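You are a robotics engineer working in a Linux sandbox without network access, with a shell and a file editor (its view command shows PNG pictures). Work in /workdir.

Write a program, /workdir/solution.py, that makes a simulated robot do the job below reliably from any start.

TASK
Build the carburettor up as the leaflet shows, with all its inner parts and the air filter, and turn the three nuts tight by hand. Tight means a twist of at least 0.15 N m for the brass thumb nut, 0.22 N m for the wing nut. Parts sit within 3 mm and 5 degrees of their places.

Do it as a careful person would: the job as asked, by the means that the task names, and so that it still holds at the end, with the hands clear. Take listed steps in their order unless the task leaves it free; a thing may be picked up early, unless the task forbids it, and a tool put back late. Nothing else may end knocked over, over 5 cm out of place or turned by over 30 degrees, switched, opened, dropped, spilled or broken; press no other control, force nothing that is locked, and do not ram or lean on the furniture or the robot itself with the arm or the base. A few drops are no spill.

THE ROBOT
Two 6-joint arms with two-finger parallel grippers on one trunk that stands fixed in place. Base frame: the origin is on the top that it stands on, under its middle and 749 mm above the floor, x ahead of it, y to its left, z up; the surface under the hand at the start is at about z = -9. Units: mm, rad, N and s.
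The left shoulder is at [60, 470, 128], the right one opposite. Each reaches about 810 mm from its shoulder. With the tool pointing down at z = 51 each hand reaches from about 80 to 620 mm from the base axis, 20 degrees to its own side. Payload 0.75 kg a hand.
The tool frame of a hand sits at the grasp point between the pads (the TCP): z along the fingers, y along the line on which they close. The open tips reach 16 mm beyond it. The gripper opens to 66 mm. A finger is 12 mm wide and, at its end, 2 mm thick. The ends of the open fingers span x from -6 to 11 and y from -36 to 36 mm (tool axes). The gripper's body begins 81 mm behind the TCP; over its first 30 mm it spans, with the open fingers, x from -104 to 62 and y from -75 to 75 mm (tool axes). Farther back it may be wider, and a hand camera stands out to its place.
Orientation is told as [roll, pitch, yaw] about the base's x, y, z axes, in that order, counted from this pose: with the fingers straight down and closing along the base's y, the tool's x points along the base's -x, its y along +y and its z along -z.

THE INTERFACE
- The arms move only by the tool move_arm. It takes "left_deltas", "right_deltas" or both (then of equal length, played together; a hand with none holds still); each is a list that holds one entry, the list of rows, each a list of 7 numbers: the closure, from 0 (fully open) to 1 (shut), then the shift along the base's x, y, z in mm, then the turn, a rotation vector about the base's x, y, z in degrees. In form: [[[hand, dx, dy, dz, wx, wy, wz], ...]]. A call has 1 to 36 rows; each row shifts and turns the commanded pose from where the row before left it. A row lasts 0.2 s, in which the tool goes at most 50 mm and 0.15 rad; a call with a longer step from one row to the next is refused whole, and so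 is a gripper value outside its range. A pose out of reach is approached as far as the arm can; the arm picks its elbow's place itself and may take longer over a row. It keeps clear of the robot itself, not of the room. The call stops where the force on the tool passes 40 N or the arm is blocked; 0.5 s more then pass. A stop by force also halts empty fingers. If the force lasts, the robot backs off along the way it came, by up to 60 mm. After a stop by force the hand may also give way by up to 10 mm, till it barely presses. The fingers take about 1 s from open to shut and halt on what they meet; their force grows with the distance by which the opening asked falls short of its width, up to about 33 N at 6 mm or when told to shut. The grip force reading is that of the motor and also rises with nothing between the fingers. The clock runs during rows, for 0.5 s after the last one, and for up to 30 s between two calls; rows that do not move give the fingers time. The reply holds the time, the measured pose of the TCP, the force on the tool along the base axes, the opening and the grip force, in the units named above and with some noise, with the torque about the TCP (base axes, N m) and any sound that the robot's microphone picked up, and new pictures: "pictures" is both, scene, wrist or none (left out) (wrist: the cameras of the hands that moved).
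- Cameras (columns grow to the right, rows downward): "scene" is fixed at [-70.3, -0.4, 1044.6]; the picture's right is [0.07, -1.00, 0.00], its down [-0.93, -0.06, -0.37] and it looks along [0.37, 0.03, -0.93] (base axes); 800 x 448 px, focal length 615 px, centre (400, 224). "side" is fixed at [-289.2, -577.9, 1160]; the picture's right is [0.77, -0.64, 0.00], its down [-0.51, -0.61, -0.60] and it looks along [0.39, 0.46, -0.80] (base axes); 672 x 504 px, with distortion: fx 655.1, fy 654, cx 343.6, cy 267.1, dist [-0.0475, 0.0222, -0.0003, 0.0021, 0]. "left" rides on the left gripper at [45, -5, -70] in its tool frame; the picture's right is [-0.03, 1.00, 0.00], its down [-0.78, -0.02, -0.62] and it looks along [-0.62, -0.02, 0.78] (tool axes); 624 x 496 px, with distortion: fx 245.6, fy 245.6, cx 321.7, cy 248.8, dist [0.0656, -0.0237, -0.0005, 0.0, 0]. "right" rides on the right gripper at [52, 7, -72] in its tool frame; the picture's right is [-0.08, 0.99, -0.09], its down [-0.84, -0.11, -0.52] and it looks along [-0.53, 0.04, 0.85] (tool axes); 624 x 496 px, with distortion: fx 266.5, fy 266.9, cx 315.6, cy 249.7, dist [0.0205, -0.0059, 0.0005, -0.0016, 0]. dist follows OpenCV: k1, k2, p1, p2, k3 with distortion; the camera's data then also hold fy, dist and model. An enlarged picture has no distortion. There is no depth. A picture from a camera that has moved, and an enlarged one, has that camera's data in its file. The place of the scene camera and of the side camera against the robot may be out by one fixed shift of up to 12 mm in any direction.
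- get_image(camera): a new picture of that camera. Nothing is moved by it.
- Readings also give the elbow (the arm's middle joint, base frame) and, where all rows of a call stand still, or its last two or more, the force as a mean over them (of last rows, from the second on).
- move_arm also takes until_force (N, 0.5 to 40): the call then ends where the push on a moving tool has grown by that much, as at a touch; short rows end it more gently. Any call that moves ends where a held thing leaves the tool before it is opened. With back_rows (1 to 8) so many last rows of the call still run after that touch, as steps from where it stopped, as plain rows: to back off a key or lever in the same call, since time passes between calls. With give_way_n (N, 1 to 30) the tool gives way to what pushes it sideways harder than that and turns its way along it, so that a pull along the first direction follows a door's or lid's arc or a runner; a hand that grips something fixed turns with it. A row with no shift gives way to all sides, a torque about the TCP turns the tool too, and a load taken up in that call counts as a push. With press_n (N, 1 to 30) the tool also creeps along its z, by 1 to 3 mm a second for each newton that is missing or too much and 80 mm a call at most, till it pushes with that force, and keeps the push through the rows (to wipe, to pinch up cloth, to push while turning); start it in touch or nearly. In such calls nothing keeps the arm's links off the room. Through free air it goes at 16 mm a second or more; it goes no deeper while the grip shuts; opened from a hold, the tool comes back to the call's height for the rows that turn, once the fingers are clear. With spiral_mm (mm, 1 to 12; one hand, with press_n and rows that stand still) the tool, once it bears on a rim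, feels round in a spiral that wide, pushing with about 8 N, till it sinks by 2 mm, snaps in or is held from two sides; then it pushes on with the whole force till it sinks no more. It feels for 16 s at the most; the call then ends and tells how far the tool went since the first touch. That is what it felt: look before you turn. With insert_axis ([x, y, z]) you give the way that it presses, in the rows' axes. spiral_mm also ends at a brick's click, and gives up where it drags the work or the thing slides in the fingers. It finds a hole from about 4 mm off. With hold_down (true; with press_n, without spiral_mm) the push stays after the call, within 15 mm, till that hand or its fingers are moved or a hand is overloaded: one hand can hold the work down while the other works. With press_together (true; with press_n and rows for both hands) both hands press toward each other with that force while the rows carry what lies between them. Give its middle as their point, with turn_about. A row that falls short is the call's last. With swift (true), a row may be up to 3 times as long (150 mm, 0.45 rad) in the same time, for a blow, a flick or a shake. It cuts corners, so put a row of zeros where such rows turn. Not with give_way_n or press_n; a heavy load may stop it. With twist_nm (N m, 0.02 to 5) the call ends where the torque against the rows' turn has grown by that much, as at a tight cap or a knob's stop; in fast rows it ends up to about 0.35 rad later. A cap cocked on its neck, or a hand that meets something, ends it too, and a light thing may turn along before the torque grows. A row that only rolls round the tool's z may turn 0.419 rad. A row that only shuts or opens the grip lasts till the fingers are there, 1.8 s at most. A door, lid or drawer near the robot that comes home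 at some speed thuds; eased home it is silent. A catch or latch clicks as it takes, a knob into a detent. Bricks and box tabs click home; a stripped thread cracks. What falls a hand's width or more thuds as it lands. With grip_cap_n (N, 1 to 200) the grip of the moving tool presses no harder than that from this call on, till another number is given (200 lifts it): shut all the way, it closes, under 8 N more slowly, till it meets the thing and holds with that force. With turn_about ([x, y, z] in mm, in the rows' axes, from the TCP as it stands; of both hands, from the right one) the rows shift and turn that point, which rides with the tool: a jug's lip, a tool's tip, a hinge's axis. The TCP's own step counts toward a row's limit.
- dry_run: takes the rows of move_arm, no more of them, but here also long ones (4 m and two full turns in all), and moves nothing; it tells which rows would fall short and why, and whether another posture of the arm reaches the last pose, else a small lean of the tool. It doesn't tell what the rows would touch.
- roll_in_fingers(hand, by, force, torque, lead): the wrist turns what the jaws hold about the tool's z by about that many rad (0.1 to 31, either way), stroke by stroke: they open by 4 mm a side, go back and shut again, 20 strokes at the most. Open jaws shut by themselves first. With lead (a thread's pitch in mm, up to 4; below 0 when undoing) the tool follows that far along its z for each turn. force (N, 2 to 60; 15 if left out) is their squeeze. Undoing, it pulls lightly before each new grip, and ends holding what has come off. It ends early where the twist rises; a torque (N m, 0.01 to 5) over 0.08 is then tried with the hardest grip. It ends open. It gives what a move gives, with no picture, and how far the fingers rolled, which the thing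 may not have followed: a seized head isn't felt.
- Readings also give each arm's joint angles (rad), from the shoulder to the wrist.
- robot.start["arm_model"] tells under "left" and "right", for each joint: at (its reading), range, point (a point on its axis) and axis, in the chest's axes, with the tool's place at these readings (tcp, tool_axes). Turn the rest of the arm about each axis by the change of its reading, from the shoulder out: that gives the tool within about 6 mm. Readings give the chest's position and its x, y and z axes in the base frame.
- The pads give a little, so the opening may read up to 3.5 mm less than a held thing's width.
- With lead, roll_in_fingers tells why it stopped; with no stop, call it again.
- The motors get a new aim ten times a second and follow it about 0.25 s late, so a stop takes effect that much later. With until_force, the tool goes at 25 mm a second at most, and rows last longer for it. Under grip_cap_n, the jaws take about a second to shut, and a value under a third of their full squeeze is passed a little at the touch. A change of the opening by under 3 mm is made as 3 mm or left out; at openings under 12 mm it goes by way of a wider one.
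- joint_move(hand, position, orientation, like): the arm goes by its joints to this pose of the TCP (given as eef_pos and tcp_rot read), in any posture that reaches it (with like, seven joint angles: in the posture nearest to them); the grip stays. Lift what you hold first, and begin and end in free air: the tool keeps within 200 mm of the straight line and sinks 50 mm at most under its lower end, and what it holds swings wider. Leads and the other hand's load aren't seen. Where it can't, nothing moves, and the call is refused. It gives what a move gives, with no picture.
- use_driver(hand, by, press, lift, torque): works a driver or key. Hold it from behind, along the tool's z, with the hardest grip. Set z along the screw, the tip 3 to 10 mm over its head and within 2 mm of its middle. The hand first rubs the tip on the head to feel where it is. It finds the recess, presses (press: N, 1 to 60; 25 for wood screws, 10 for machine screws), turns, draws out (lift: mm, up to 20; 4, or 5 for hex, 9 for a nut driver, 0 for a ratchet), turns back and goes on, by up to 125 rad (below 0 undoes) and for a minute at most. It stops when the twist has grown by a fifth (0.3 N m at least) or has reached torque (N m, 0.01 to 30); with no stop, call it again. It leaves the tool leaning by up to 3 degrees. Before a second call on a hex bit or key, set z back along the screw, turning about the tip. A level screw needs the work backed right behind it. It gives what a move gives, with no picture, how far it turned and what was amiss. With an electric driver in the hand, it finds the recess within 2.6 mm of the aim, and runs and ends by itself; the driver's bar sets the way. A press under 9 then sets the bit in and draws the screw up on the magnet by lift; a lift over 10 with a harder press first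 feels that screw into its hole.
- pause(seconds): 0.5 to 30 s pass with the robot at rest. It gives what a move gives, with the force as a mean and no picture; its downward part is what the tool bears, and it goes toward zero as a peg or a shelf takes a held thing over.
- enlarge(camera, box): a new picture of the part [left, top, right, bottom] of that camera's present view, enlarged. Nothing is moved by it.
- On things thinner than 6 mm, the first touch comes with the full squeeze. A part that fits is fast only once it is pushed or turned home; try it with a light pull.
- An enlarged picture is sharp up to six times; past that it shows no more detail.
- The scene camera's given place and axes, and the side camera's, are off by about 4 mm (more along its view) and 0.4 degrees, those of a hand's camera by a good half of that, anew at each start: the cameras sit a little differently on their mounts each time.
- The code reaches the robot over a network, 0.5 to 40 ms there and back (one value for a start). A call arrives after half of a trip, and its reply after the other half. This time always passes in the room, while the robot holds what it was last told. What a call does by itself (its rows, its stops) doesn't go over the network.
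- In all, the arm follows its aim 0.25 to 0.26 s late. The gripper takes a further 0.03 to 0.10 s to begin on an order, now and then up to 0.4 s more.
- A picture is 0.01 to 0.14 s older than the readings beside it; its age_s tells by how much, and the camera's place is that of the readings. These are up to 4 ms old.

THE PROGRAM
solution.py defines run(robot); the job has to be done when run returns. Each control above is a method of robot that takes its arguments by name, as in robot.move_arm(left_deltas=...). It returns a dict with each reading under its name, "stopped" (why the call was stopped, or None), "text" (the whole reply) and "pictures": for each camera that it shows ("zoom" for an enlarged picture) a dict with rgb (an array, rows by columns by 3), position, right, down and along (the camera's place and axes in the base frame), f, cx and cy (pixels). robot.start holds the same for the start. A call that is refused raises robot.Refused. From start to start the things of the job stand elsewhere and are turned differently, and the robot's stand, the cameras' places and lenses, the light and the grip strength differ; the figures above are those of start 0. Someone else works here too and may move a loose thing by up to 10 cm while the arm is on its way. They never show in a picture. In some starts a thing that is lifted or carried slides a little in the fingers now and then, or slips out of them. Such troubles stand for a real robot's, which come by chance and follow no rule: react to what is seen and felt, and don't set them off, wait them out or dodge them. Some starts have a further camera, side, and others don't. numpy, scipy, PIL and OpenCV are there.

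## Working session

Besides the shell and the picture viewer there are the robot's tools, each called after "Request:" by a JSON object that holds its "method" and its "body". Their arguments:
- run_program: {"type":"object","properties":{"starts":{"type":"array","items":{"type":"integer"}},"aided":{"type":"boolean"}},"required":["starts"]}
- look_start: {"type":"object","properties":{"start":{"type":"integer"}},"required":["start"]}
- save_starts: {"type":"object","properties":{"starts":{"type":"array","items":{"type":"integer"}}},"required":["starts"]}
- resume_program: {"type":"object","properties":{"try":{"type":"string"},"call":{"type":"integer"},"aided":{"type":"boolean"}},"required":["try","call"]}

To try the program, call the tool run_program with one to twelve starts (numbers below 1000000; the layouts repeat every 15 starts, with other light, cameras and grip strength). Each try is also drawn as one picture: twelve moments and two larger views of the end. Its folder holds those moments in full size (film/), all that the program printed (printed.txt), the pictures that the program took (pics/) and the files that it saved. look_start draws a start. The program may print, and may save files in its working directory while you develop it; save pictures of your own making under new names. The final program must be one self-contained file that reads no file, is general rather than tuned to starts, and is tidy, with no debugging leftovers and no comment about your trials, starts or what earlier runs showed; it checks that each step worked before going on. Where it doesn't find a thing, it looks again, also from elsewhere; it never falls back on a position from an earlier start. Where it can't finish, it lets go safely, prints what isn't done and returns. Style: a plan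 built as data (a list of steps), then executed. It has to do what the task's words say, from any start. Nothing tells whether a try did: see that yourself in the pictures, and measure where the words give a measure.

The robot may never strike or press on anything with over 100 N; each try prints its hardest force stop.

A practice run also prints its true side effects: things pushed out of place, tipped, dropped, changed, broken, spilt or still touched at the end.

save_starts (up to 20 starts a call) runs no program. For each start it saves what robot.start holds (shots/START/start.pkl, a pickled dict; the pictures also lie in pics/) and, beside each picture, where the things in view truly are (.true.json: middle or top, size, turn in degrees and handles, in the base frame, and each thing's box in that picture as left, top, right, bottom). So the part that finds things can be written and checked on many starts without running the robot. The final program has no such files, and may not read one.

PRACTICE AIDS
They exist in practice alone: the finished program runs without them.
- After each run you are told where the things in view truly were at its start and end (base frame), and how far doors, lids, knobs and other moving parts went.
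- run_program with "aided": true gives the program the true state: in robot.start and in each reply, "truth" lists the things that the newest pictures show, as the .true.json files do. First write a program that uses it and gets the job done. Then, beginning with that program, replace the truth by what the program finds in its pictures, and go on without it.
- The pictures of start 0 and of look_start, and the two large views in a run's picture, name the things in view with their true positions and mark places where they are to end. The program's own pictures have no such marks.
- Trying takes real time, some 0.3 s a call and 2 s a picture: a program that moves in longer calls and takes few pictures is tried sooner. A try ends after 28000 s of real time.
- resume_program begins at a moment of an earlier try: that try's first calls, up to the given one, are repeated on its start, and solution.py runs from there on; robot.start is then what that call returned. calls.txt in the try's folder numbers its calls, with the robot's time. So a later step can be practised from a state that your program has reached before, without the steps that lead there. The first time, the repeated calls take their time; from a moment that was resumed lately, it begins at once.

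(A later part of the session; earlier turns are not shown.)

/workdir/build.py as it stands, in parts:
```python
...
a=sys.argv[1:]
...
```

View /workdir/v/a.png

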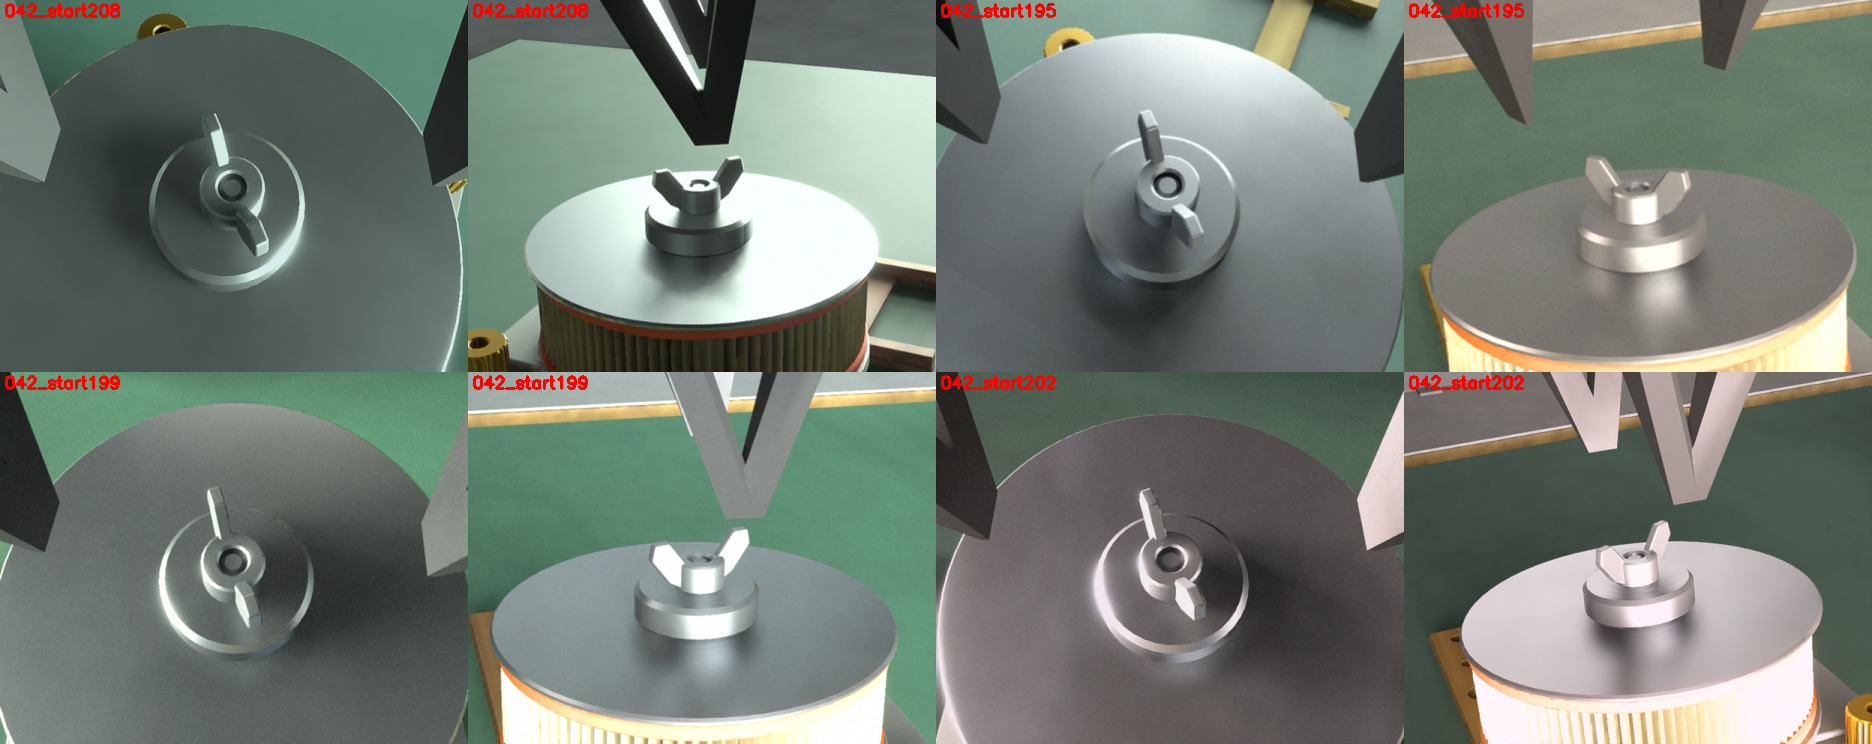

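Request:
{"method": "run_program", "body": {"starts": [196,197,198,200,201,204,206,209]}}

```text
start 196: the program ran to its end; ended at 1001 s after 821 calls; force stops 0; side effects: none; picture: runs/043_start196/film.png
truly, at the start (base frame, mm): brass emulsion tube middle [216.0, 371.0, 14.0], turned -103.0 degrees; brass emulsion tube middle [208.0, 338.0, 14.0], turned -103.0 degrees; pump spring middle [200.0, 304.0, 4.0], turned -103.0 degrees; pump plunger middle [192.0, 270.0, 7.0], turned -103.0 degrees; fuel strainer middle [140.0, 368.0, 10.0], turned -88.0 degrees; grey choke tube middle [122.0, 164.0, 7.0], turned -102.0 degrees; grey choke tube middle [140.0, 305.0, 7.0], turned -79.0 degrees; booster venturi middle [287.0, 381.0, 0.0], turned -105.0 degrees; booster venturi middle [306.0, 466.0, 0.0], turned -92.0 degrees; brass float middle [380.0, 223.0, 8.0], turned -119.0 degrees; green gasket middle [150.0, -63.0, 5.0], turned -111.0 degrees; top cover middle [50.0, -249.0, 29.0], turned -110.0 degrees; filter element middle [389.0, 387.0, 11.0], turned -94.0 degrees; filter lid middle [281.0, -81.0, 1.0], turned -108.0 degrees; brass thumb nut middle [384.0, -154.0, 2.0], turned -142.0 degrees; brass thumb nut middle [352.0, -250.0, 2.0], turned -86.0 degrees
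truly, at the end (base frame, mm): brass emulsion tube middle [213.0, 125.0, 53.0], turned -138.0 degrees; brass emulsion tube middle [208.0, 103.0, 53.0], turned -39.0 degrees; pump spring middle [200.0, 304.0, 4.0], turned -105.0 degrees; pump plunger middle [192.0, 270.0, 7.0], turned -103.0 degrees; fuel strainer middle [140.0, 368.0, 10.0], turned -88.0 degrees; grey choke tube middle [182.0, 99.0, 50.0], turned -58.0 degrees; grey choke tube middle [192.0, 140.0, 50.0], turned -24.0 degrees; booster venturi middle [181.0, 98.0, 66.0], turned -101.0 degrees; booster venturi middle [192.0, 140.0, 66.0], turned -102.0 degrees; brass float middle [380.0, 223.0, 8.0], turned -119.0 degrees; green gasket middle [150.0, -63.0, 5.0], turned -111.0 degrees; top cover middle [50.0, -249.0, 29.0], turned -110.0 degrees; filter element middle [389.0, 387.0, 11.0], turned -94.0 degrees; filter lid middle [281.0, -81.0, 1.0], turned -108.0 degrees; brass thumb nut middle [384.0, -154.0, 2.0], turned -142.0 degrees; brass thumb nut middle [352.0, -250.0, 2.0], turned -86.0 degrees
Trouble: the choke tube is not where it was.
Trouble: the booster venturi is not where it was.
Trouble: the booster venturi is not where it was.
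Trouble: the emulsion tube is not where it was.
Trouble: the fingers missed the pump spring.
Trouble: the fingers missed the pump spring.
Trouble: no hand can get at the pump spring.
Trouble: the pump spring is not where it was.
Trouble: the fingers missed the pump spring.
Trouble: the pump spring is not where it was.
Not done: pump spring, pump plunger, fuel strainer, float, gasket, top cover, thumb nut, thumb nut, filter element, filter lid, wing nut.

start 197: the program ran to its end; ended at 1619 s after 994 calls; force stops 0; side effects: none; picture: runs/043_start197/film.png
truly, at the start (base frame, mm): brass emulsion tube middle [220.0, 359.0, 14.0], turned -100.0 degrees; brass emulsion tube middle [214.0, 325.0, 14.0], turned -100.0 degrees; pump spring middle [207.0, 289.0, 4.0], turned -100.0 degrees; pump plunger middle [200.0, 253.0, 7.0], turned -100.0 degrees; fuel strainer middle [221.0, 472.0, 10.0], turned -136.0 degrees; grey choke tube middle [254.0, 222.0, 7.0], turned -98.0 degrees; grey choke tube middle [286.0, 272.0, 7.0], turned -90.0 degrees; booster venturi middle [310.0, 343.0, 0.0], turned -85.0 degrees; booster venturi middle [308.0, 435.0, 0.0], turned -104.0 degrees; brass float middle [383.0, 182.0, 8.0], turned -88.0 degrees; green gasket middle [163.0, -77.0, 4.0], turned -100.0 degrees; top cover middle [82.0, -254.0, 29.0], turned -91.0 degrees; filter element middle [411.0, 329.0, 11.0], turned -96.0 degrees; filter lid middle [337.0, -78.0, 1.0], turned -118.0 degrees; brass thumb nut middle [211.0, -233.0, 2.0], turned -85.0 degrees; brass thumb nut middle [394.0, -224.0, 2.0], turned -80.0 degrees
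truly, at the end (base frame, mm): brass emulsion tube middle [229.0, 111.0, 55.0], turned -114.0 degrees; brass emulsion tube middle [225.0, 88.0, 55.0], turned -59.0 degrees; pump spring middle [208.0, 51.0, 45.0], turned -133.0 degrees; pump plunger middle [208.0, 51.0, 63.0], turned -130.0 degrees; fuel strainer middle [227.0, 151.0, 54.0], turned 108.0 degrees; grey choke tube middle [206.0, 126.0, 51.0], turned -63.0 degrees; grey choke tube middle [198.0, 82.0, 51.0], turned -70.0 degrees; booster venturi middle [206.0, 126.0, 68.0], turned -100.0 degrees; booster venturi middle [198.0, 82.0, 68.0], turned 139.0 degrees; brass float middle [253.0, 93.0, 52.0], turned -100.0 degrees; green gasket middle [226.0, 100.0, 63.0], turned -100.0 degrees; top cover middle [209.0, 102.0, 100.0], turned -100.0 degrees; filter element middle [203.0, 103.0, 98.0], turned -138.0 degrees; filter lid middle [202.0, 104.0, 121.0], turned -55.0 degrees; brass thumb nut middle [248.0, 40.0, 84.0], turned -23.0 degrees; brass thumb nut middle [268.0, 148.0, 84.0], turned 41.0 degrees
Trouble: the top cover is not where it was.
The thumb nut is tight at 0.25 N m.
The thumb nut is tight at 0.31 N m.
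The wing nut is tight at 0.32 N m.
The carburettor is built up.

start 198: the program ran to its end; ended at 1943 s after 1138 calls; force stops 0; side effects: none; picture: runs/043_start198/film.png
truly, at the start (base frame, mm): brass emulsion tube middle [201.0, 261.0, 20.0], turned -84.0 degrees; brass emulsion tube middle [204.0, 227.0, 20.0], turned -84.0 degrees; pump spring middle [208.0, 191.0, 10.0], turned -101.0 degrees; pump plunger middle [213.0, 155.0, 12.0], turned -84.0 degrees; fuel strainer middle [149.0, 222.0, 16.0], turned -109.0 degrees; grey choke tube middle [183.0, 60.0, 13.0], turned -77.0 degrees; grey choke tube middle [288.0, 159.0, 13.0], turned -99.0 degrees; booster venturi middle [134.0, 282.0, 6.0], turned -62.0 degrees; booster venturi middle [312.0, 319.0, 6.0], turned -57.0 degrees; brass float middle [369.0, 57.0, 13.0], turned -91.0 degrees; green gasket middle [273.0, -172.0, 10.0], turned -84.0 degrees; top cover middle [225.0, -381.0, 35.0], turned -100.0 degrees; filter element middle [446.0, 262.0, 17.0], turned -94.0 degrees; filter lid middle [461.0, -137.0, 7.0], turned -113.0 degrees; brass thumb nut middle [343.0, -318.0, 8.0], turned -87.0 degrees; brass thumb nut middle [475.0, -304.0, 8.0], turned -64.0 degrees
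truly, at the end (base frame, mm): brass emulsion tube middle [282.0, 27.0, 60.0], turned 111.0 degrees; brass emulsion tube middle [284.0, 4.0, 60.0], turned -8.0 degrees; pump spring middle [279.0, -36.0, 50.0], turned -163.0 degrees; pump plunger middle [278.0, -36.0, 68.0], turned -129.0 degrees; fuel strainer middle [267.0, 65.0, 59.0], turned -87.0 degrees; grey choke tube middle [260.0, -9.0, 57.0], turned -103.0 degrees; grey choke tube middle [256.0, 35.0, 57.0], turned -139.0 degrees; booster venturi middle [260.0, -9.0, 73.0], turned 35.0 degrees; booster venturi middle [256.0, 35.0, 73.0], turned 157.0 degrees; brass float middle [309.0, 18.0, 57.0], turned -86.0 degrees; green gasket middle [281.0, 16.0, 68.0], turned -84.0 degrees; top cover middle [264.0, 14.0, 105.0], turned -84.0 degrees; filter element middle [258.0, 13.0, 103.0], turned -124.0 degrees; filter lid middle [258.0, 13.0, 125.0], turned -137.0 degrees; brass thumb nut middle [320.0, -35.0, 89.0], turned 86.0 degrees; brass thumb nut middle [308.0, 73.0, 89.0], turned -169.0 degrees
The thumb nut is tight at 0.31 N m.
The thumb nut is tight at 0.25 N m.
Trouble: the filter lid is not where it was.
The wing nut is tight at 0.35 N m.
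The carburettor is built up.

start 200: the program ran to its end; ended at 1692 s after 1025 calls; force stops 0; side effects: none; picture: runs/043_start200/film.png
truly, at the start (base frame, mm): brass emulsion tube middle [257.0, 306.0, 20.0], turned -97.0 degrees; brass emulsion tube middle [253.0, 273.0, 20.0], turned -97.0 degrees; pump spring middle [249.0, 237.0, 10.0], turned -97.0 degrees; pump plunger middle [244.0, 202.0, 12.0], turned -97.0 degrees; fuel strainer middle [148.0, 377.0, 15.0], turned -124.0 degrees; grey choke tube middle [379.0, 66.0, 13.0], turned -69.0 degrees; grey choke tube middle [301.0, 188.0, 13.0], turned -82.0 degrees; booster venturi middle [310.0, 328.0, 6.0], turned -97.0 degrees; booster venturi middle [190.0, 352.0, 6.0], turned -100.0 degrees; brass float middle [402.0, 159.0, 13.0], turned -76.0 degrees; green gasket middle [227.0, -131.0, 10.0], turned -99.0 degrees; top cover middle [199.0, -334.0, 34.0], turned -80.0 degrees; filter element middle [411.0, 278.0, 16.0], turned -97.0 degrees; filter lid middle [370.0, -124.0, 6.0], turned -99.0 degrees; brass thumb nut middle [418.0, -222.0, 7.0], turned -83.0 degrees; brass thumb nut middle [337.0, -317.0, 7.0], turned -117.0 degrees
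truly, at the end (base frame, mm): brass emulsion tube middle [280.0, 60.0, 59.0], turned -68.0 degrees; brass emulsion tube middle [278.0, 38.0, 59.0], turned -38.0 degrees; pump spring middle [264.0, 1.0, 49.0], turned -113.0 degrees; pump plunger middle [263.0, 1.0, 67.0], turned -128.0 degrees; fuel strainer middle [276.0, 99.0, 58.0], turned -74.0 degrees; grey choke tube middle [258.0, 74.0, 56.0], turned 30.0 degrees; grey choke tube middle [252.0, 30.0, 56.0], turned -29.0 degrees; booster venturi middle [257.0, 74.0, 72.0], turned 143.0 degrees; booster venturi middle [252.0, 31.0, 72.0], turned -96.0 degrees; brass float middle [304.0, 46.0, 56.0], turned -97.0 degrees; green gasket middle [278.0, 49.0, 67.0], turned -97.0 degrees; top cover middle [261.0, 51.0, 103.0], turned -97.0 degrees; filter element middle [255.0, 52.0, 101.0], turned -141.0 degrees; filter lid middle [255.0, 52.0, 123.0], turned -87.0 degrees; brass thumb nut middle [303.0, -8.0, 88.0], turned -98.0 degrees; brass thumb nut middle [316.0, 98.0, 88.0], turned -90.0 degrees
The thumb nut is tight at 0.28 N m.
The thumb nut is tight at 0.30 N m.
The wing nut is tight at 0.34 N m.
The carburettor is built up.

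start 201: the program ran to its end; ended at 1681 s after 1067 calls; force stops 0; side effects: none; picture: runs/043_start201/film.png
truly, at the start (base frame, mm): brass emulsion tube middle [246.0, 312.0, 13.0], turned -94.0 degrees; brass emulsion tube middle [244.0, 279.0, 13.0], turned -94.0 degrees; pump spring middle [242.0, 243.0, 4.0], turned -94.0 degrees; pump plunger middle [240.0, 208.0, 6.0], turned -94.0 degrees; fuel strainer middle [203.0, 340.0, 9.0], turned -106.0 degrees; grey choke tube middle [297.0, 194.0, 6.0], turned -110.0 degrees; grey choke tube middle [424.0, 127.0, 6.0], turned -106.0 degrees; booster venturi middle [308.0, 328.0, -1.0], turned -69.0 degrees; booster venturi middle [341.0, 393.0, -1.0], turned -84.0 degrees; brass float middle [367.0, 202.0, 7.0], turned -102.0 degrees; green gasket middle [241.0, -126.0, 4.0], turned -94.0 degrees; top cover middle [182.0, -286.0, 28.0], turned -86.0 degrees; filter element middle [449.0, 338.0, 10.0], turned -123.0 degrees; filter lid middle [388.0, -100.0, 0.0], turned -90.0 degrees; brass thumb nut middle [296.0, -262.0, 1.0], turned -86.0 degrees; brass thumb nut middle [328.0, -331.0, 1.0], turned -110.0 degrees
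truly, at the end (base frame, mm): brass emulsion tube middle [284.0, 69.0, 53.0], turned -48.0 degrees; brass emulsion tube middle [283.0, 46.0, 53.0], turned 177.0 degrees; pump spring middle [271.0, 9.0, 43.0], turned -97.0 degrees; pump plunger middle [271.0, 8.0, 60.0], turned -94.0 degrees; fuel strainer middle [277.0, 107.0, 52.0], turned -110.0 degrees; grey choke tube middle [261.0, 80.0, 49.0], turned -80.0 degrees; grey choke tube middle [258.0, 37.0, 49.0], turned -66.0 degrees; booster venturi middle [258.0, 37.0, 66.0], turned -94.0 degrees; booster venturi middle [261.0, 80.0, 66.0], turned 146.0 degrees; brass float middle [308.0, 57.0, 50.0], turned -94.0 degrees; green gasket middle [283.0, 58.0, 60.0], turned -93.0 degrees; top cover middle [266.0, 58.0, 97.0], turned -94.0 degrees; filter element middle [259.0, 58.0, 95.0], turned -158.0 degrees; filter lid middle [260.0, 58.0, 117.0], turned -62.0 degrees; brass thumb nut middle [311.0, 2.0, 81.0], turned -46.0 degrees; brass thumb nut middle [318.0, 108.0, 81.0], turned 55.0 degrees
Trouble: the top cover is not where it was.
The thumb nut is tight at 0.26 N m.
The thumb nut is tight at 0.26 N m.
The wing nut is tight at 0.36 N m.
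The carburettor is built up.

start 204: the program ran to its end; ended at 1932 s after 1140 calls; force stops 0; side effects: none; picture: runs/043_start204/film.png
truly, at the start (base frame, mm): brass emulsion tube middle [257.0, 283.0, 20.0], turned -96.0 degrees; brass emulsion tube middle [254.0, 248.0, 20.0], turned -96.0 degrees; pump spring middle [249.0, 211.0, 10.0], turned -96.0 degrees; pump plunger middle [245.0, 174.0, 12.0], turned -96.0 degrees; fuel strainer middle [249.0, 394.0, 16.0], turned -62.0 degrees; grey choke tube middle [392.0, 45.0, 13.0], turned -86.0 degrees; grey choke tube middle [306.0, 151.0, 13.0], turned -112.0 degrees; booster venturi middle [324.0, 257.0, 6.0], turned -87.0 degrees; booster venturi middle [339.0, 391.0, 6.0], turned -92.0 degrees; brass float middle [417.0, 150.0, 13.0], turned -70.0 degrees; green gasket middle [200.0, -154.0, 10.0], turned -99.0 degrees; top cover middle [219.0, -353.0, 35.0], turned -74.0 degrees; filter element middle [424.0, 271.0, 17.0], turned -97.0 degrees; filter lid middle [370.0, -166.0, 7.0], turned -89.0 degrees; brass thumb nut middle [406.0, -285.0, 8.0], turned -104.0 degrees; brass thumb nut middle [471.0, -279.0, 8.0], turned -104.0 degrees
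truly, at the end (base frame, mm): brass emulsion tube middle [285.0, 35.0, 61.0], turned 129.0 degrees; brass emulsion tube middle [282.0, 12.0, 61.0], turned 169.0 degrees; pump spring middle [268.0, -27.0, 51.0], turned -139.0 degrees; pump plunger middle [268.0, -27.0, 69.0], turned -98.0 degrees; fuel strainer middle [279.0, 77.0, 61.0], turned 158.0 degrees; grey choke tube middle [260.0, 48.0, 58.0], turned -22.0 degrees; grey choke tube middle [256.0, 5.0, 58.0], turned -110.0 degrees; booster venturi middle [256.0, 5.0, 75.0], turned 145.0 degrees; booster venturi middle [260.0, 49.0, 75.0], turned 144.0 degrees; brass float middle [312.0, 22.0, 58.0], turned -96.0 degrees; green gasket middle [282.0, 24.0, 69.0], turned -96.0 degrees; top cover middle [265.0, 26.0, 107.0], turned -96.0 degrees; filter element middle [258.0, 26.0, 105.0], turned -104.0 degrees; filter lid middle [259.0, 27.0, 128.0], turned -44.0 degrees; brass thumb nut middle [309.0, -35.0, 91.0], turned -158.0 degrees; brass thumb nut middle [321.0, 75.0, 91.0], turned -150.0 degrees
Trouble: the choke tube is not where it was.
The thumb nut is tight at 0.29 N m.
The thumb nut is tight at 0.26 N m.
The wing nut is tight at 0.31 N m.
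The carburettor is built up.

start 206: the program ran to its end; ended at 2199 s after 1305 calls; force stops 0; side effects: none; picture: runs/043_start206/film.png
truly, at the start (base frame, mm): brass emulsion tube middle [193.0, 238.0, 15.0], turned -84.0 degrees; brass emulsion tube middle [196.0, 204.0, 15.0], turned -84.0 degrees; pump spring middle [200.0, 167.0, 5.0], turned -84.0 degrees; pump plunger middle [204.0, 130.0, 7.0], turned -84.0 degrees; fuel strainer middle [93.0, 240.0, 11.0], turned -52.0 degrees; grey choke tube middle [401.0, 11.0, 8.0], turned -75.0 degrees; grey choke tube middle [251.0, 164.0, 8.0], turned -80.0 degrees; booster venturi middle [274.0, 243.0, 1.0], turned -79.0 degrees; booster venturi middle [229.0, 315.0, 1.0], turned -94.0 degrees; brass float middle [365.0, 111.0, 8.0], turned -96.0 degrees; green gasket middle [263.0, -196.0, 5.0], turned -84.0 degrees; top cover middle [247.0, -377.0, 30.0], turned -118.0 degrees; filter element middle [387.0, 259.0, 12.0], turned -92.0 degrees; filter lid middle [444.0, -144.0, 2.0], turned -80.0 degrees; brass thumb nut middle [415.0, -251.0, 2.0], turned -66.0 degrees; brass thumb nut middle [419.0, -334.0, 2.0], turned -52.0 degrees
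truly, at the end (base frame, mm): brass emulsion tube middle [272.0, 3.0, 56.0], turned 128.0 degrees; brass emulsion tube middle [275.0, -21.0, 56.0], turned 9.0 degrees; pump spring middle [270.0, -62.0, 46.0], turned -125.0 degrees; pump plunger middle [270.0, -61.0, 64.0], turned -112.0 degrees; fuel strainer middle [258.0, 41.0, 56.0], turned -46.0 degrees; grey choke tube middle [246.0, 11.0, 53.0], turned -46.0 degrees; grey choke tube middle [251.0, -34.0, 53.0], turned -59.0 degrees; booster venturi middle [251.0, -34.0, 70.0], turned -84.0 degrees; booster venturi middle [246.0, 10.0, 70.0], turned 156.0 degrees; brass float middle [301.0, -6.0, 53.0], turned -85.0 degrees; green gasket middle [273.0, -9.0, 64.0], turned -84.0 degrees; top cover middle [255.0, -12.0, 102.0], turned -84.0 degrees; filter element middle [249.0, -13.0, 100.0], turned -132.0 degrees; filter lid middle [249.0, -13.0, 123.0], turned -59.0 degrees; brass thumb nut middle [300.0, 50.0, 86.0], turned -100.0 degrees; brass thumb nut middle [312.0, -60.0, 86.0], turned -169.0 degrees
Trouble: the choke tube is not where it was.
The thumb nut is tight at 0.25 N m.
The thumb nut is tight at 0.32 N m.
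The wing nut is tight at 0.32 N m.
The carburettor is built up.

start 209: the program crashed; ended at 1174 s after 684 calls; force stops 0; side effects: none; picture: runs/043_start209/film.png
truly, at the start (base frame, mm): brass emulsion tube middle [271.0, 396.0, 16.0], turned -129.0 degrees; brass emulsion tube middle [249.0, 369.0, 16.0], turned -129.0 degrees; pump spring middle [226.0, 340.0, 6.0], turned -129.0 degrees; pump plunger middle [203.0, 311.0, 9.0], turned -129.0 degrees; fuel strainer middle [176.0, 443.0, 12.0], turned -156.0 degrees; grey choke tube middle [131.0, 267.0, 9.0], turned -152.0 degrees; grey choke tube middle [285.0, 276.0, 9.0], turned -125.0 degrees; booster venturi middle [355.0, 350.0, 2.0], turned -148.0 degrees; booster venturi middle [407.0, 404.0, 2.0], turned -94.0 degrees; brass float middle [309.0, 195.0, 9.0], turned -151.0 degrees; green gasket middle [-75.0, 126.0, -5.0], turned -136.0 degrees; top cover middle [-91.0, -108.0, 31.0], turned -137.0 degrees; filter element middle [458.0, 253.0, 13.0], turned -129.0 degrees; filter lid middle [166.0, -24.0, 3.0], turned -98.0 degrees; brass thumb nut middle [163.0, -176.0, 4.0], turned -136.0 degrees; brass thumb nut middle [89.0, -175.0, 4.0], turned -124.0 degrees
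truly, at the end (base frame, mm): brass emulsion tube middle [161.0, 173.0, 57.0], turned -122.0 degrees; brass emulsion tube middle [147.0, 155.0, 57.0], turned -70.0 degrees; pump spring middle [114.0, 130.0, 47.0], turned -144.0 degrees; pump plunger middle [115.0, 130.0, 65.0], turned -142.0 degrees; fuel strainer middle [179.0, 210.0, 56.0], turned -176.0 degrees; grey choke tube middle [148.0, 197.0, 54.0], turned -159.0 degrees; grey choke tube middle [120.0, 162.0, 54.0], turned 128.0 degrees; booster venturi middle [148.0, 197.0, 70.0], turned 112.0 degrees; booster venturi middle [120.0, 162.0, 70.0], turned -128.0 degrees; brass float middle [174.0, 147.0, 54.0], turned -129.0 degrees; green gasket middle [153.0, 164.0, 65.0], turned -129.0 degrees; top cover middle [-91.0, -108.0, 31.0], turned -137.0 degrees; filter element middle [458.0, 253.0, 13.0], turned -129.0 degrees; filter lid middle [166.0, -24.0, 3.0], turned -98.0 degrees; brass thumb nut middle [163.0, -176.0, 4.0], turned -136.0 degrees; brass thumb nut middle [89.0, -175.0, 4.0], turned -124.0 degrees
Trouble: the booster venturi is not where it was.
Traceback (most recent call last):
  File "solution.py", line 2449, in run
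    if not job.carry_out(steps[0]):
           ~~~~~~~~~~~~~^^^^^^^^^^
  File "solution.py", line 2396, in carry_out
    if arm := self.fetch(step):
              ~~~~~~~~~~^^^^^^
  File "solution.py", line 2125, in fetch
    thing = self.find(step)
  File "solution.py", line 2029, in find
    thing = self.search(step, near, fallen=near is not None and self.has_fallen)
  File "solution.py", line 1961, in search
    if credit(thing := max(finds, key=credit)) > 0.37:
                       ~~~^^^^^^^^^^^^^^^^^^^
  File "solution.py", line 1958, in credit
    in_seat = norm((thing.frame - bench.seat(step))[:2, 3]) < 5
                    ~~~~~~~~~~~~^~~~~~~~~~~~~~~~~~
TypeError: unsupported operand type(s) for -: 'NoneType' and 'float'
```

```bash
cd /workdir; ls runs/043_start196 runs/043_start209; head -c 1500 runs/043_start196/calls.txt; echo; awk '{print $3}' runs/043_start196/calls.txt | sort | uniq -c; cat runs/043_start196/pics/030_zoom.json 2>/dev/null | head -c 900; ls runs/043_start196/pics | grep png | head -60 | tr '\n' ' '; grep -v "#D" src/40_calibration.py; python - <<'EOF'
import cv2,numpy as np,glob
ims=[]
for r in (196,209):
    row=[]
    for c in ('scene','side'):
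        m=cv2.imread(f'/workdir/runs/043_start{r}/pics/000_{c}.png')
        if m is None: m=np.zeros((504,672,3),np.uint8)
        row.append(cv2.resize(m,(int(m.shape[1]*560/m.shape[0]),560)))
    ims.append(np.hstack(row))
cv2.imwrite('/workdir/v/a.png',np.vstack(ims))
EOF
```

```text
runs/043_start196:
calls.txt
film
film.png
pics
printed.txt
solution.py

runs/043_start209:
calls.txt
film
film.png
pics
printed.txt
solution.py
1 3.4 s move_arm
2 4.1 s joint_move
3 6.7 s move_arm
4 7.4 s joint_move
5 7.4 s enlarge
6 7.5 s enlarge
7 7.5 s enlarge
8 7.5 s enlarge
9 7.6 s enlarge
10 7.6 s enlarge
11 7.6 s enlarge
12 7.7 s enlarge
13 7.7 s enlarge
14 7.7 s enlarge
15 7.9 s enlarge
16 7.9 s enlarge
17 7.9 s enlarge
18 8.0 s enlarge
19 8.0 s enlarge
20 8.0 s enlarge
21 8.1 s enlarge
22 8.1 s enlarge
23 8.1 s enlarge
24 8.2 s enlarge
25 23.5 s enlarge
26 23.8 s enlarge
27 24.8 s move_arm
28 29.4 s move_arm
29 29.4 s enlarge
30 29.8 s enlarge
31 31.7 s move_arm
32 31.7 s enlarge
33 32.0 s enlarge
34 35.3 s move_arm
35 35.3 s enlarge
36 40.7 s move_arm
37 40.7 s enlarge
38 45.2 s move_arm
39 45.3 s enlarge
40 50.4 s move_arm
41 51.2 s move_arm
42 57.5 s move_arm
43 57.5 s enlarge
44 57.8 s enlarge
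45 59.5 s move_arm
46 59.5 s enlarge
47 59.7 s enlarge
48 63.2 s move_arm
49 63.2 s enlarge
50 68.6 s move_arm
51 68.7 s enlarge
52 73.2 s move_arm
53 73.3 s enlarge
54 79.9 s move_arm
55 115.2 s move_arm
56 115.2 s enlarge
57 117.1 s move_arm
58 119.3 s move_arm
59 119.3 s enlarge
60 120.3 s move_arm
61 121.7 s move_arm
62 123.8 s move_arm
63 126.0 s move_arm
64 128.1 s move_arm
65 130.2 s move_arm
66 131.8 s move_arm
67 133.5 s move_arm
68 135.7 s move_arm
69 140.9 s move_arm
70 142.4 s move_arm
71 142.4 s enlarge
72 142.7 s enlarge
73 144.8 s move_arm
74 147.0 s move_arm
75 149.1 s move_arm
76 151.2 s move_arm
77 153.4 s move_arm
78 155.5 s move_arm
79 155.5 s enlarge
80 155.8 s enlarge
81 158.2 s move_arm
82 16
    821 s
000_left.png 000_right.png 000_scene.png 000_side.png 006_zoom.png 007_zoom.png 008_zoom.png 009_zoom.png 010_zoom.png 011_zoom.png 012_zoom.png 013_zoom.png 014_zoom.png 015_zoom.png 016_zoom.png 017_zoom.png 018_zoom.png 019_zoom.png 020_zoom.png 021_zoom.png 022_zoom.png 023_zoom.png 024_zoom.png 025_zoom.png 026_zoom.png 028_zoom.png 032_zoom.png 033_zoom.png 035_zoom.png 036_zoom.png 039_zoom.png 042_zoom.png 044_zoom.png 050_zoom.png 051_zoom.png 053_zoom.png 054_zoom.png 057_zoom.png 060_zoom.png 062_zoom.png 067_zoom.png 070_zoom.png 085_zoom.png 086_zoom.png 095_zoom.png 096_zoom.png 103_zoom.png 104_zoom.png 110_zoom.png 111_zoom.png 114_zoom.png 115_zoom.png 121_zoom.png 122_zoom.png 147_zoom.png 151_zoom.png 153_zoom.png 155_zoom.png 202_zoom.png 205_zoom.png # ---------------------------------------------------------------------------------------------
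# Calibration: where the body, the cameras and the hands truly are
# ---------------------------------------------------------------------------------------------

UNKNOWNS = {
    "body": [30, 30, 20, 0, 0, 0.1],
    "scale": [0.03, 0, 0, 0, 0, 0],
    **{name: [8, 8, 8, 0.006, 0.006, 0.006] for name in ("scene", "side")},
    **{side: [3, 2.5, 3.5, 0.004, 0.004, 0.004] for side in SHOULDERS},
    **{side + " joints": [0.015, 0.015, 0.015, 0.04, 0.04, 0.04] for side in SHOULDERS},
}
PLAY = 0.001
USUAL_SCALE = 0.96


@dataclass
class Sighting:
    """The body (at scale 1) or a camera's own fingers, in that camera's frame."""
    camera: str
    seen: np.ndarray
    noise: np.ndarray
    joints: np.ndarray
    moment: int
    fingers: bool
    slopes: np.ndarray = None


class Calibration:
    """Least squares over all sightings for the UNKNOWNS, with a Gaussian process for the play."""

    def __init__(self, start):
        self.mounts = {name: camera_pose(data) for name, data in start["pictures"].items()}
        for side in SHOULDERS:
            self.mounts[side] = inverse(read_pose(start, side)) @ self.mounts[side]
        self.prior = np.concatenate(list(UNKNOWNS.values())) ** 2
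        self.begin(pose())

    def begin(self, body):
        self.first_body, self.sightings = body, []
        self.state, self.spread, self.pulls = np.zeros(len(self.prior)), np.diag(self.prior), np.zeros((0, 6))

    def value(self, name, state=None):
        first = 6 * list(UNKNOWNS).index(name)
        return (self.state if state is None else state)[..., first:first + 6]

    @property
    def body(self):
        return nudged(self.first_body, self.value("body"))

    @property
    def scale(self):
        return USUAL_SCALE + self.value("scale")[0]

    def mount(self, camera):
        """A fixed camera in the base frame, a hand's camera in the tool's frame."""
        return nudged(self.mounts[camera], self.value(camera))

    def likeness(self, side, joints, moment):
        """How far each sighting shares its play with this posture at this moment."""
        return np.array([(one.camera == side) * (0.25 * (one.moment == moment) + 0.75 * np.exp(
            -norm(one.joints - joints) / 1.5 - abs(one.moment - moment) / 40)) for one in self.sightings])

    def offsets(self, side, joints, moment):
        """True minus read joint angles."""
        play = self.likeness(side, joints, moment) @ self.pulls
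        return self.value(side + " joints") + PLAY * play

    def error(self, sighting):
        camera = self.mount(sighting.camera)
        if sighting.fingers:
            return difference(camera @ sighting.seen, pose())
        if sighting.camera in SHOULDERS:
            joints = sighting.joints + self.value(sighting.camera + " joints")
            camera = tool_at(sighting.camera, joints) @ camera
        return difference(camera @ scaled(sighting.seen, self.scale), self.body)

    def play_slopes(self, sighting):
        if sighting.camera not in SHOULDERS:
            return np.zeros((6, 6))
        return self.value(sighting.camera + " joints", sighting.slopes) * PLAY

    def add(self, camera, picture, found, joints=np.zeros(6), moment=0, fingers=False):
        """Takes in a fit, unless it contradicts what is known."""
        seen = scaled(inverse(picture.frame) @ found.frame, 1 if fingers else 1 / self.scale)
        floor = [0.1] * 3 + ([0.02] * 3 if fingers else [0.002, 0.002, 0.001])
        new = Sighting(camera, seen, found.spread + np.diag(floor) ** 2, joints, moment, fingers)
        state, error, errors = self.state, self.error(new), []
        for step in np.eye(len(state)):
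            self.state = state + 1e-5 * step
            errors.append(self.error(new))
        self.state, new.slopes = state, (errors - error).T / 1e-5
        play = self.play_slopes(new)
        expected = new.slopes @ self.spread @ new.slopes.T + play @ play.T + new.noise
        if error @ np.linalg.solve(expected, error) > 45:
            return False
        self.sightings = self.sightings[:30] + self.sightings[30:][-30:] + [new]
        self.solve()
        return True

    def solve(self):
        slopes = np.vstack([one.slopes for one in self.sightings])
        play = np.vstack([self.play_slopes(one) for one in self.sightings])
        alike = [self.likeness(one.camera, one.joints, one.moment) for one in self.sightings]
        gain = (slopes * self.prior).T
        weights = np.linalg.inv(slopes @ gain + play @ play.T * np.kron(alike, np.ones((6, 6)))
                                + block_diag(*[one.noise for one in self.sightings]))
        for _ in range(3):
            errors = np.concatenate([self.error(one) for one in self.sightings])
            pulls = weights @ (slopes @ self.state - errors)
            self.state = gain @ pulls
        self.spread = np.diag(self.prior) - gain @ weights @ gain.T
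        self.pulls = (play * pulls[:, None]).reshape(-1, 6, 6).sum(1)
```

View /workdir/v/a.png

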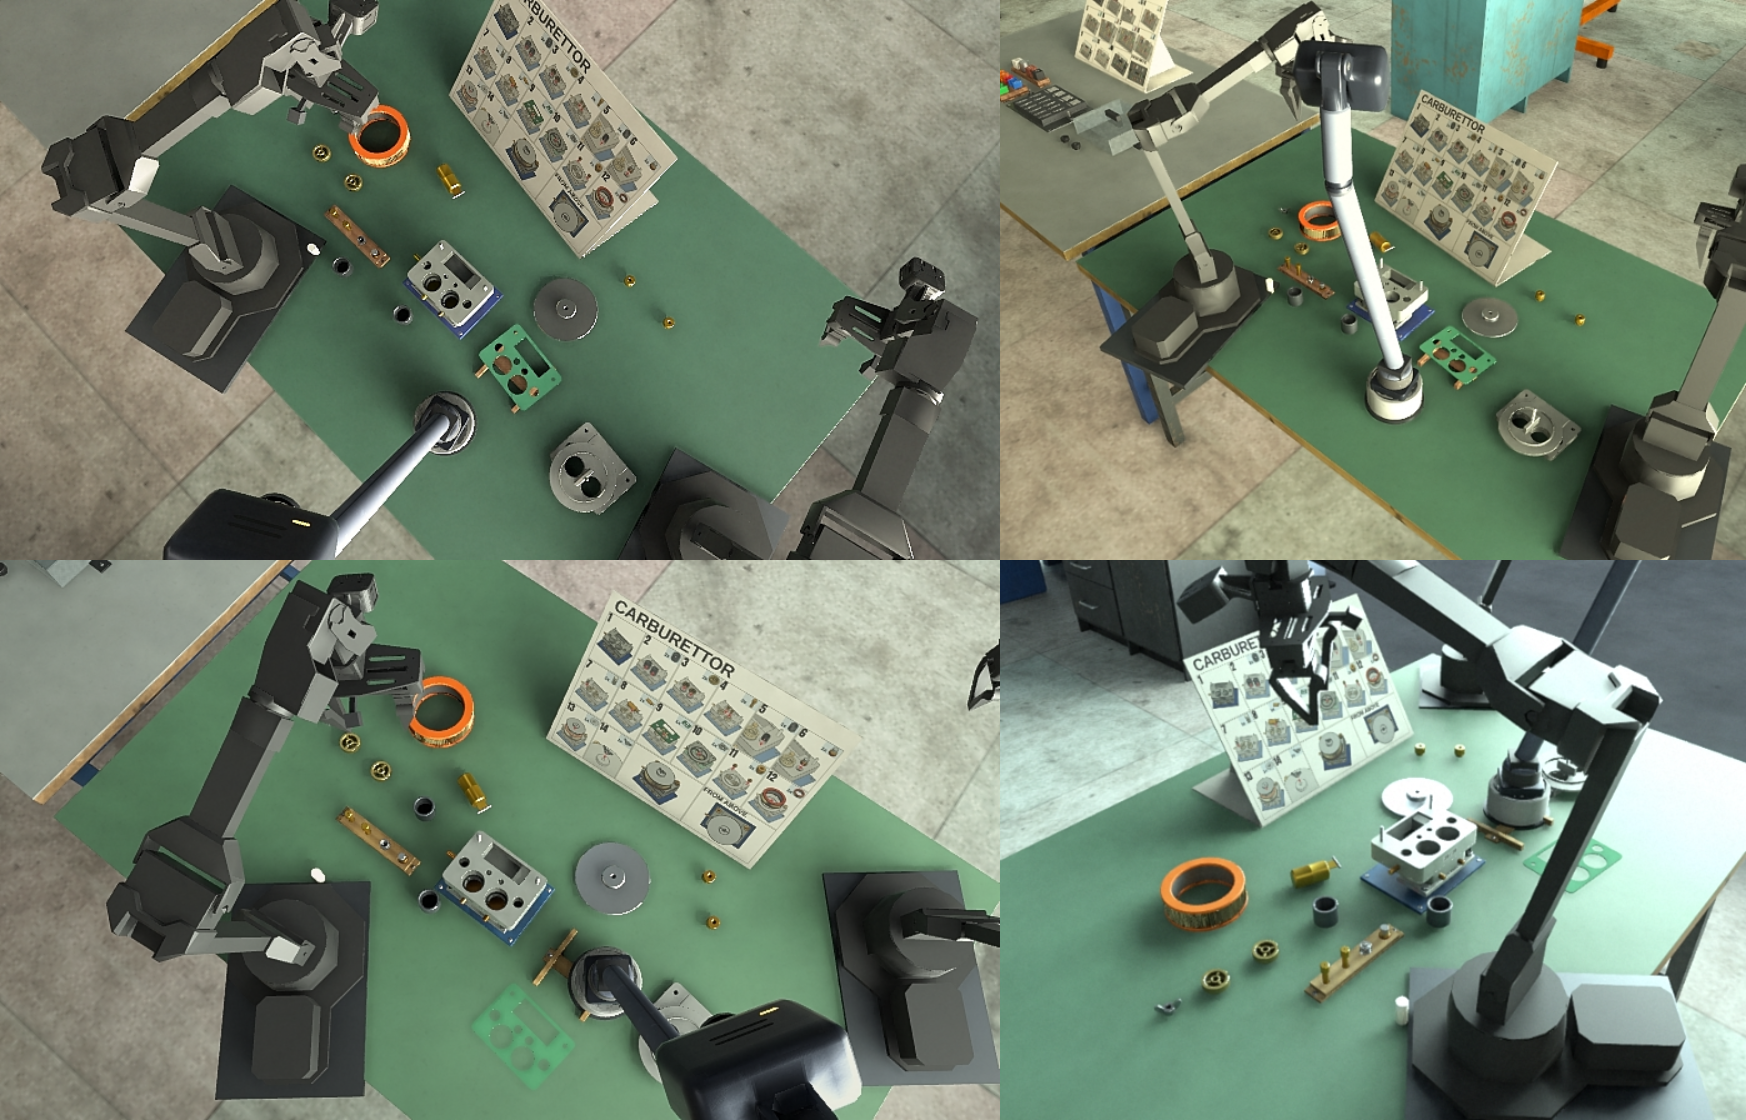

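```bash
cd /workdir; python - <<'EOF'
import cv2,numpy as np,glob
fs=sorted(glob.glob('/workdir/runs/043_start196/pics/*_zoom.png'),key=lambda f:int(f.split('/')[-1].split('_')[0]))
print(len(fs))
ims=[]
for f in fs[20:54]+fs[-14:]:
    m=cv2.resize(cv2.imread(f),(234,186),interpolation=cv2.INTER_AREA); cv2.putText(m,f.split('/')[-1][:4],(4,16),0,.55,(0,0,255),2); ims.append(m)
cv2.imwrite('/workdir/v/a.png',np.vstack([np.hstack(ims[k:k+8]) for k in range(0,len(ims),8)]))
EOF
cat build.py
```

```text
281
#!/usr/bin/env python
"""build.py [first last [run-to-resume]] | final"""
import glob,sys,re
src=''.join(open(f).read() for f in sorted(glob.glob('/workdir/src/[1-9]*.py')))
a=sys.argv[1:]
if a[:1]==['final']:
    src=''.join(l for l in src.splitlines(True) if not l.rstrip().endswith('#D'))
else:
    first,last=(int(a[0]),int(a[1])) if a else (0,16); aims='None'
    if len(a)>2:
        L=open(f'/workdir/runs/{a[2]}/log.txt').read().splitlines()
        k=[i for i,l in enumerate(L) if f'|STEP {first} ' in l][0]
        import os,base64,zlib
        f=f'/workdir/runs/{a[2]}/state{first}.pkl'
        if len(a)>3:
            import pickle; f=f'/workdir/runs/{a[2]}/trace{a[3]}.pkl'; k=[i for i,l in enumerate(L) if f'TRACE {a[3]} ' in l][0]
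            seen=pickle.load(open(f'/workdir/runs/{a[2]}/tracepics{a[3]}.pkl','rb'))[1].tolist()
            src=src.replace("    steps = steps[FIRST:]  #D",f"    steps = steps[FIRST:]; job.last_seen, job.has_fallen = np.array({seen}), True  #D")
        if os.path.exists(f): aims=repr(base64.b64encode(zlib.compress(open(f,'rb').read())).decode())
        n=len(open(f'/workdir/runs/{a[2]}/calls.txt').read().splitlines()); total=int(L[-1].split('|')[1])
        print('resume at call',int(L[k].split('|')[1])+n-total)
    import os; src+=f'\nFIRST, LAST, STATE, DROPS = {first}, {last}, {aims}, {os.environ.get("DROPS",0)}\n'+open('/workdir/dev/debug.py').read()
compile(src,'solution.py','exec'); open('/workdir/solution.py','w').write(src); print(len(src.splitlines()),'lines')
```

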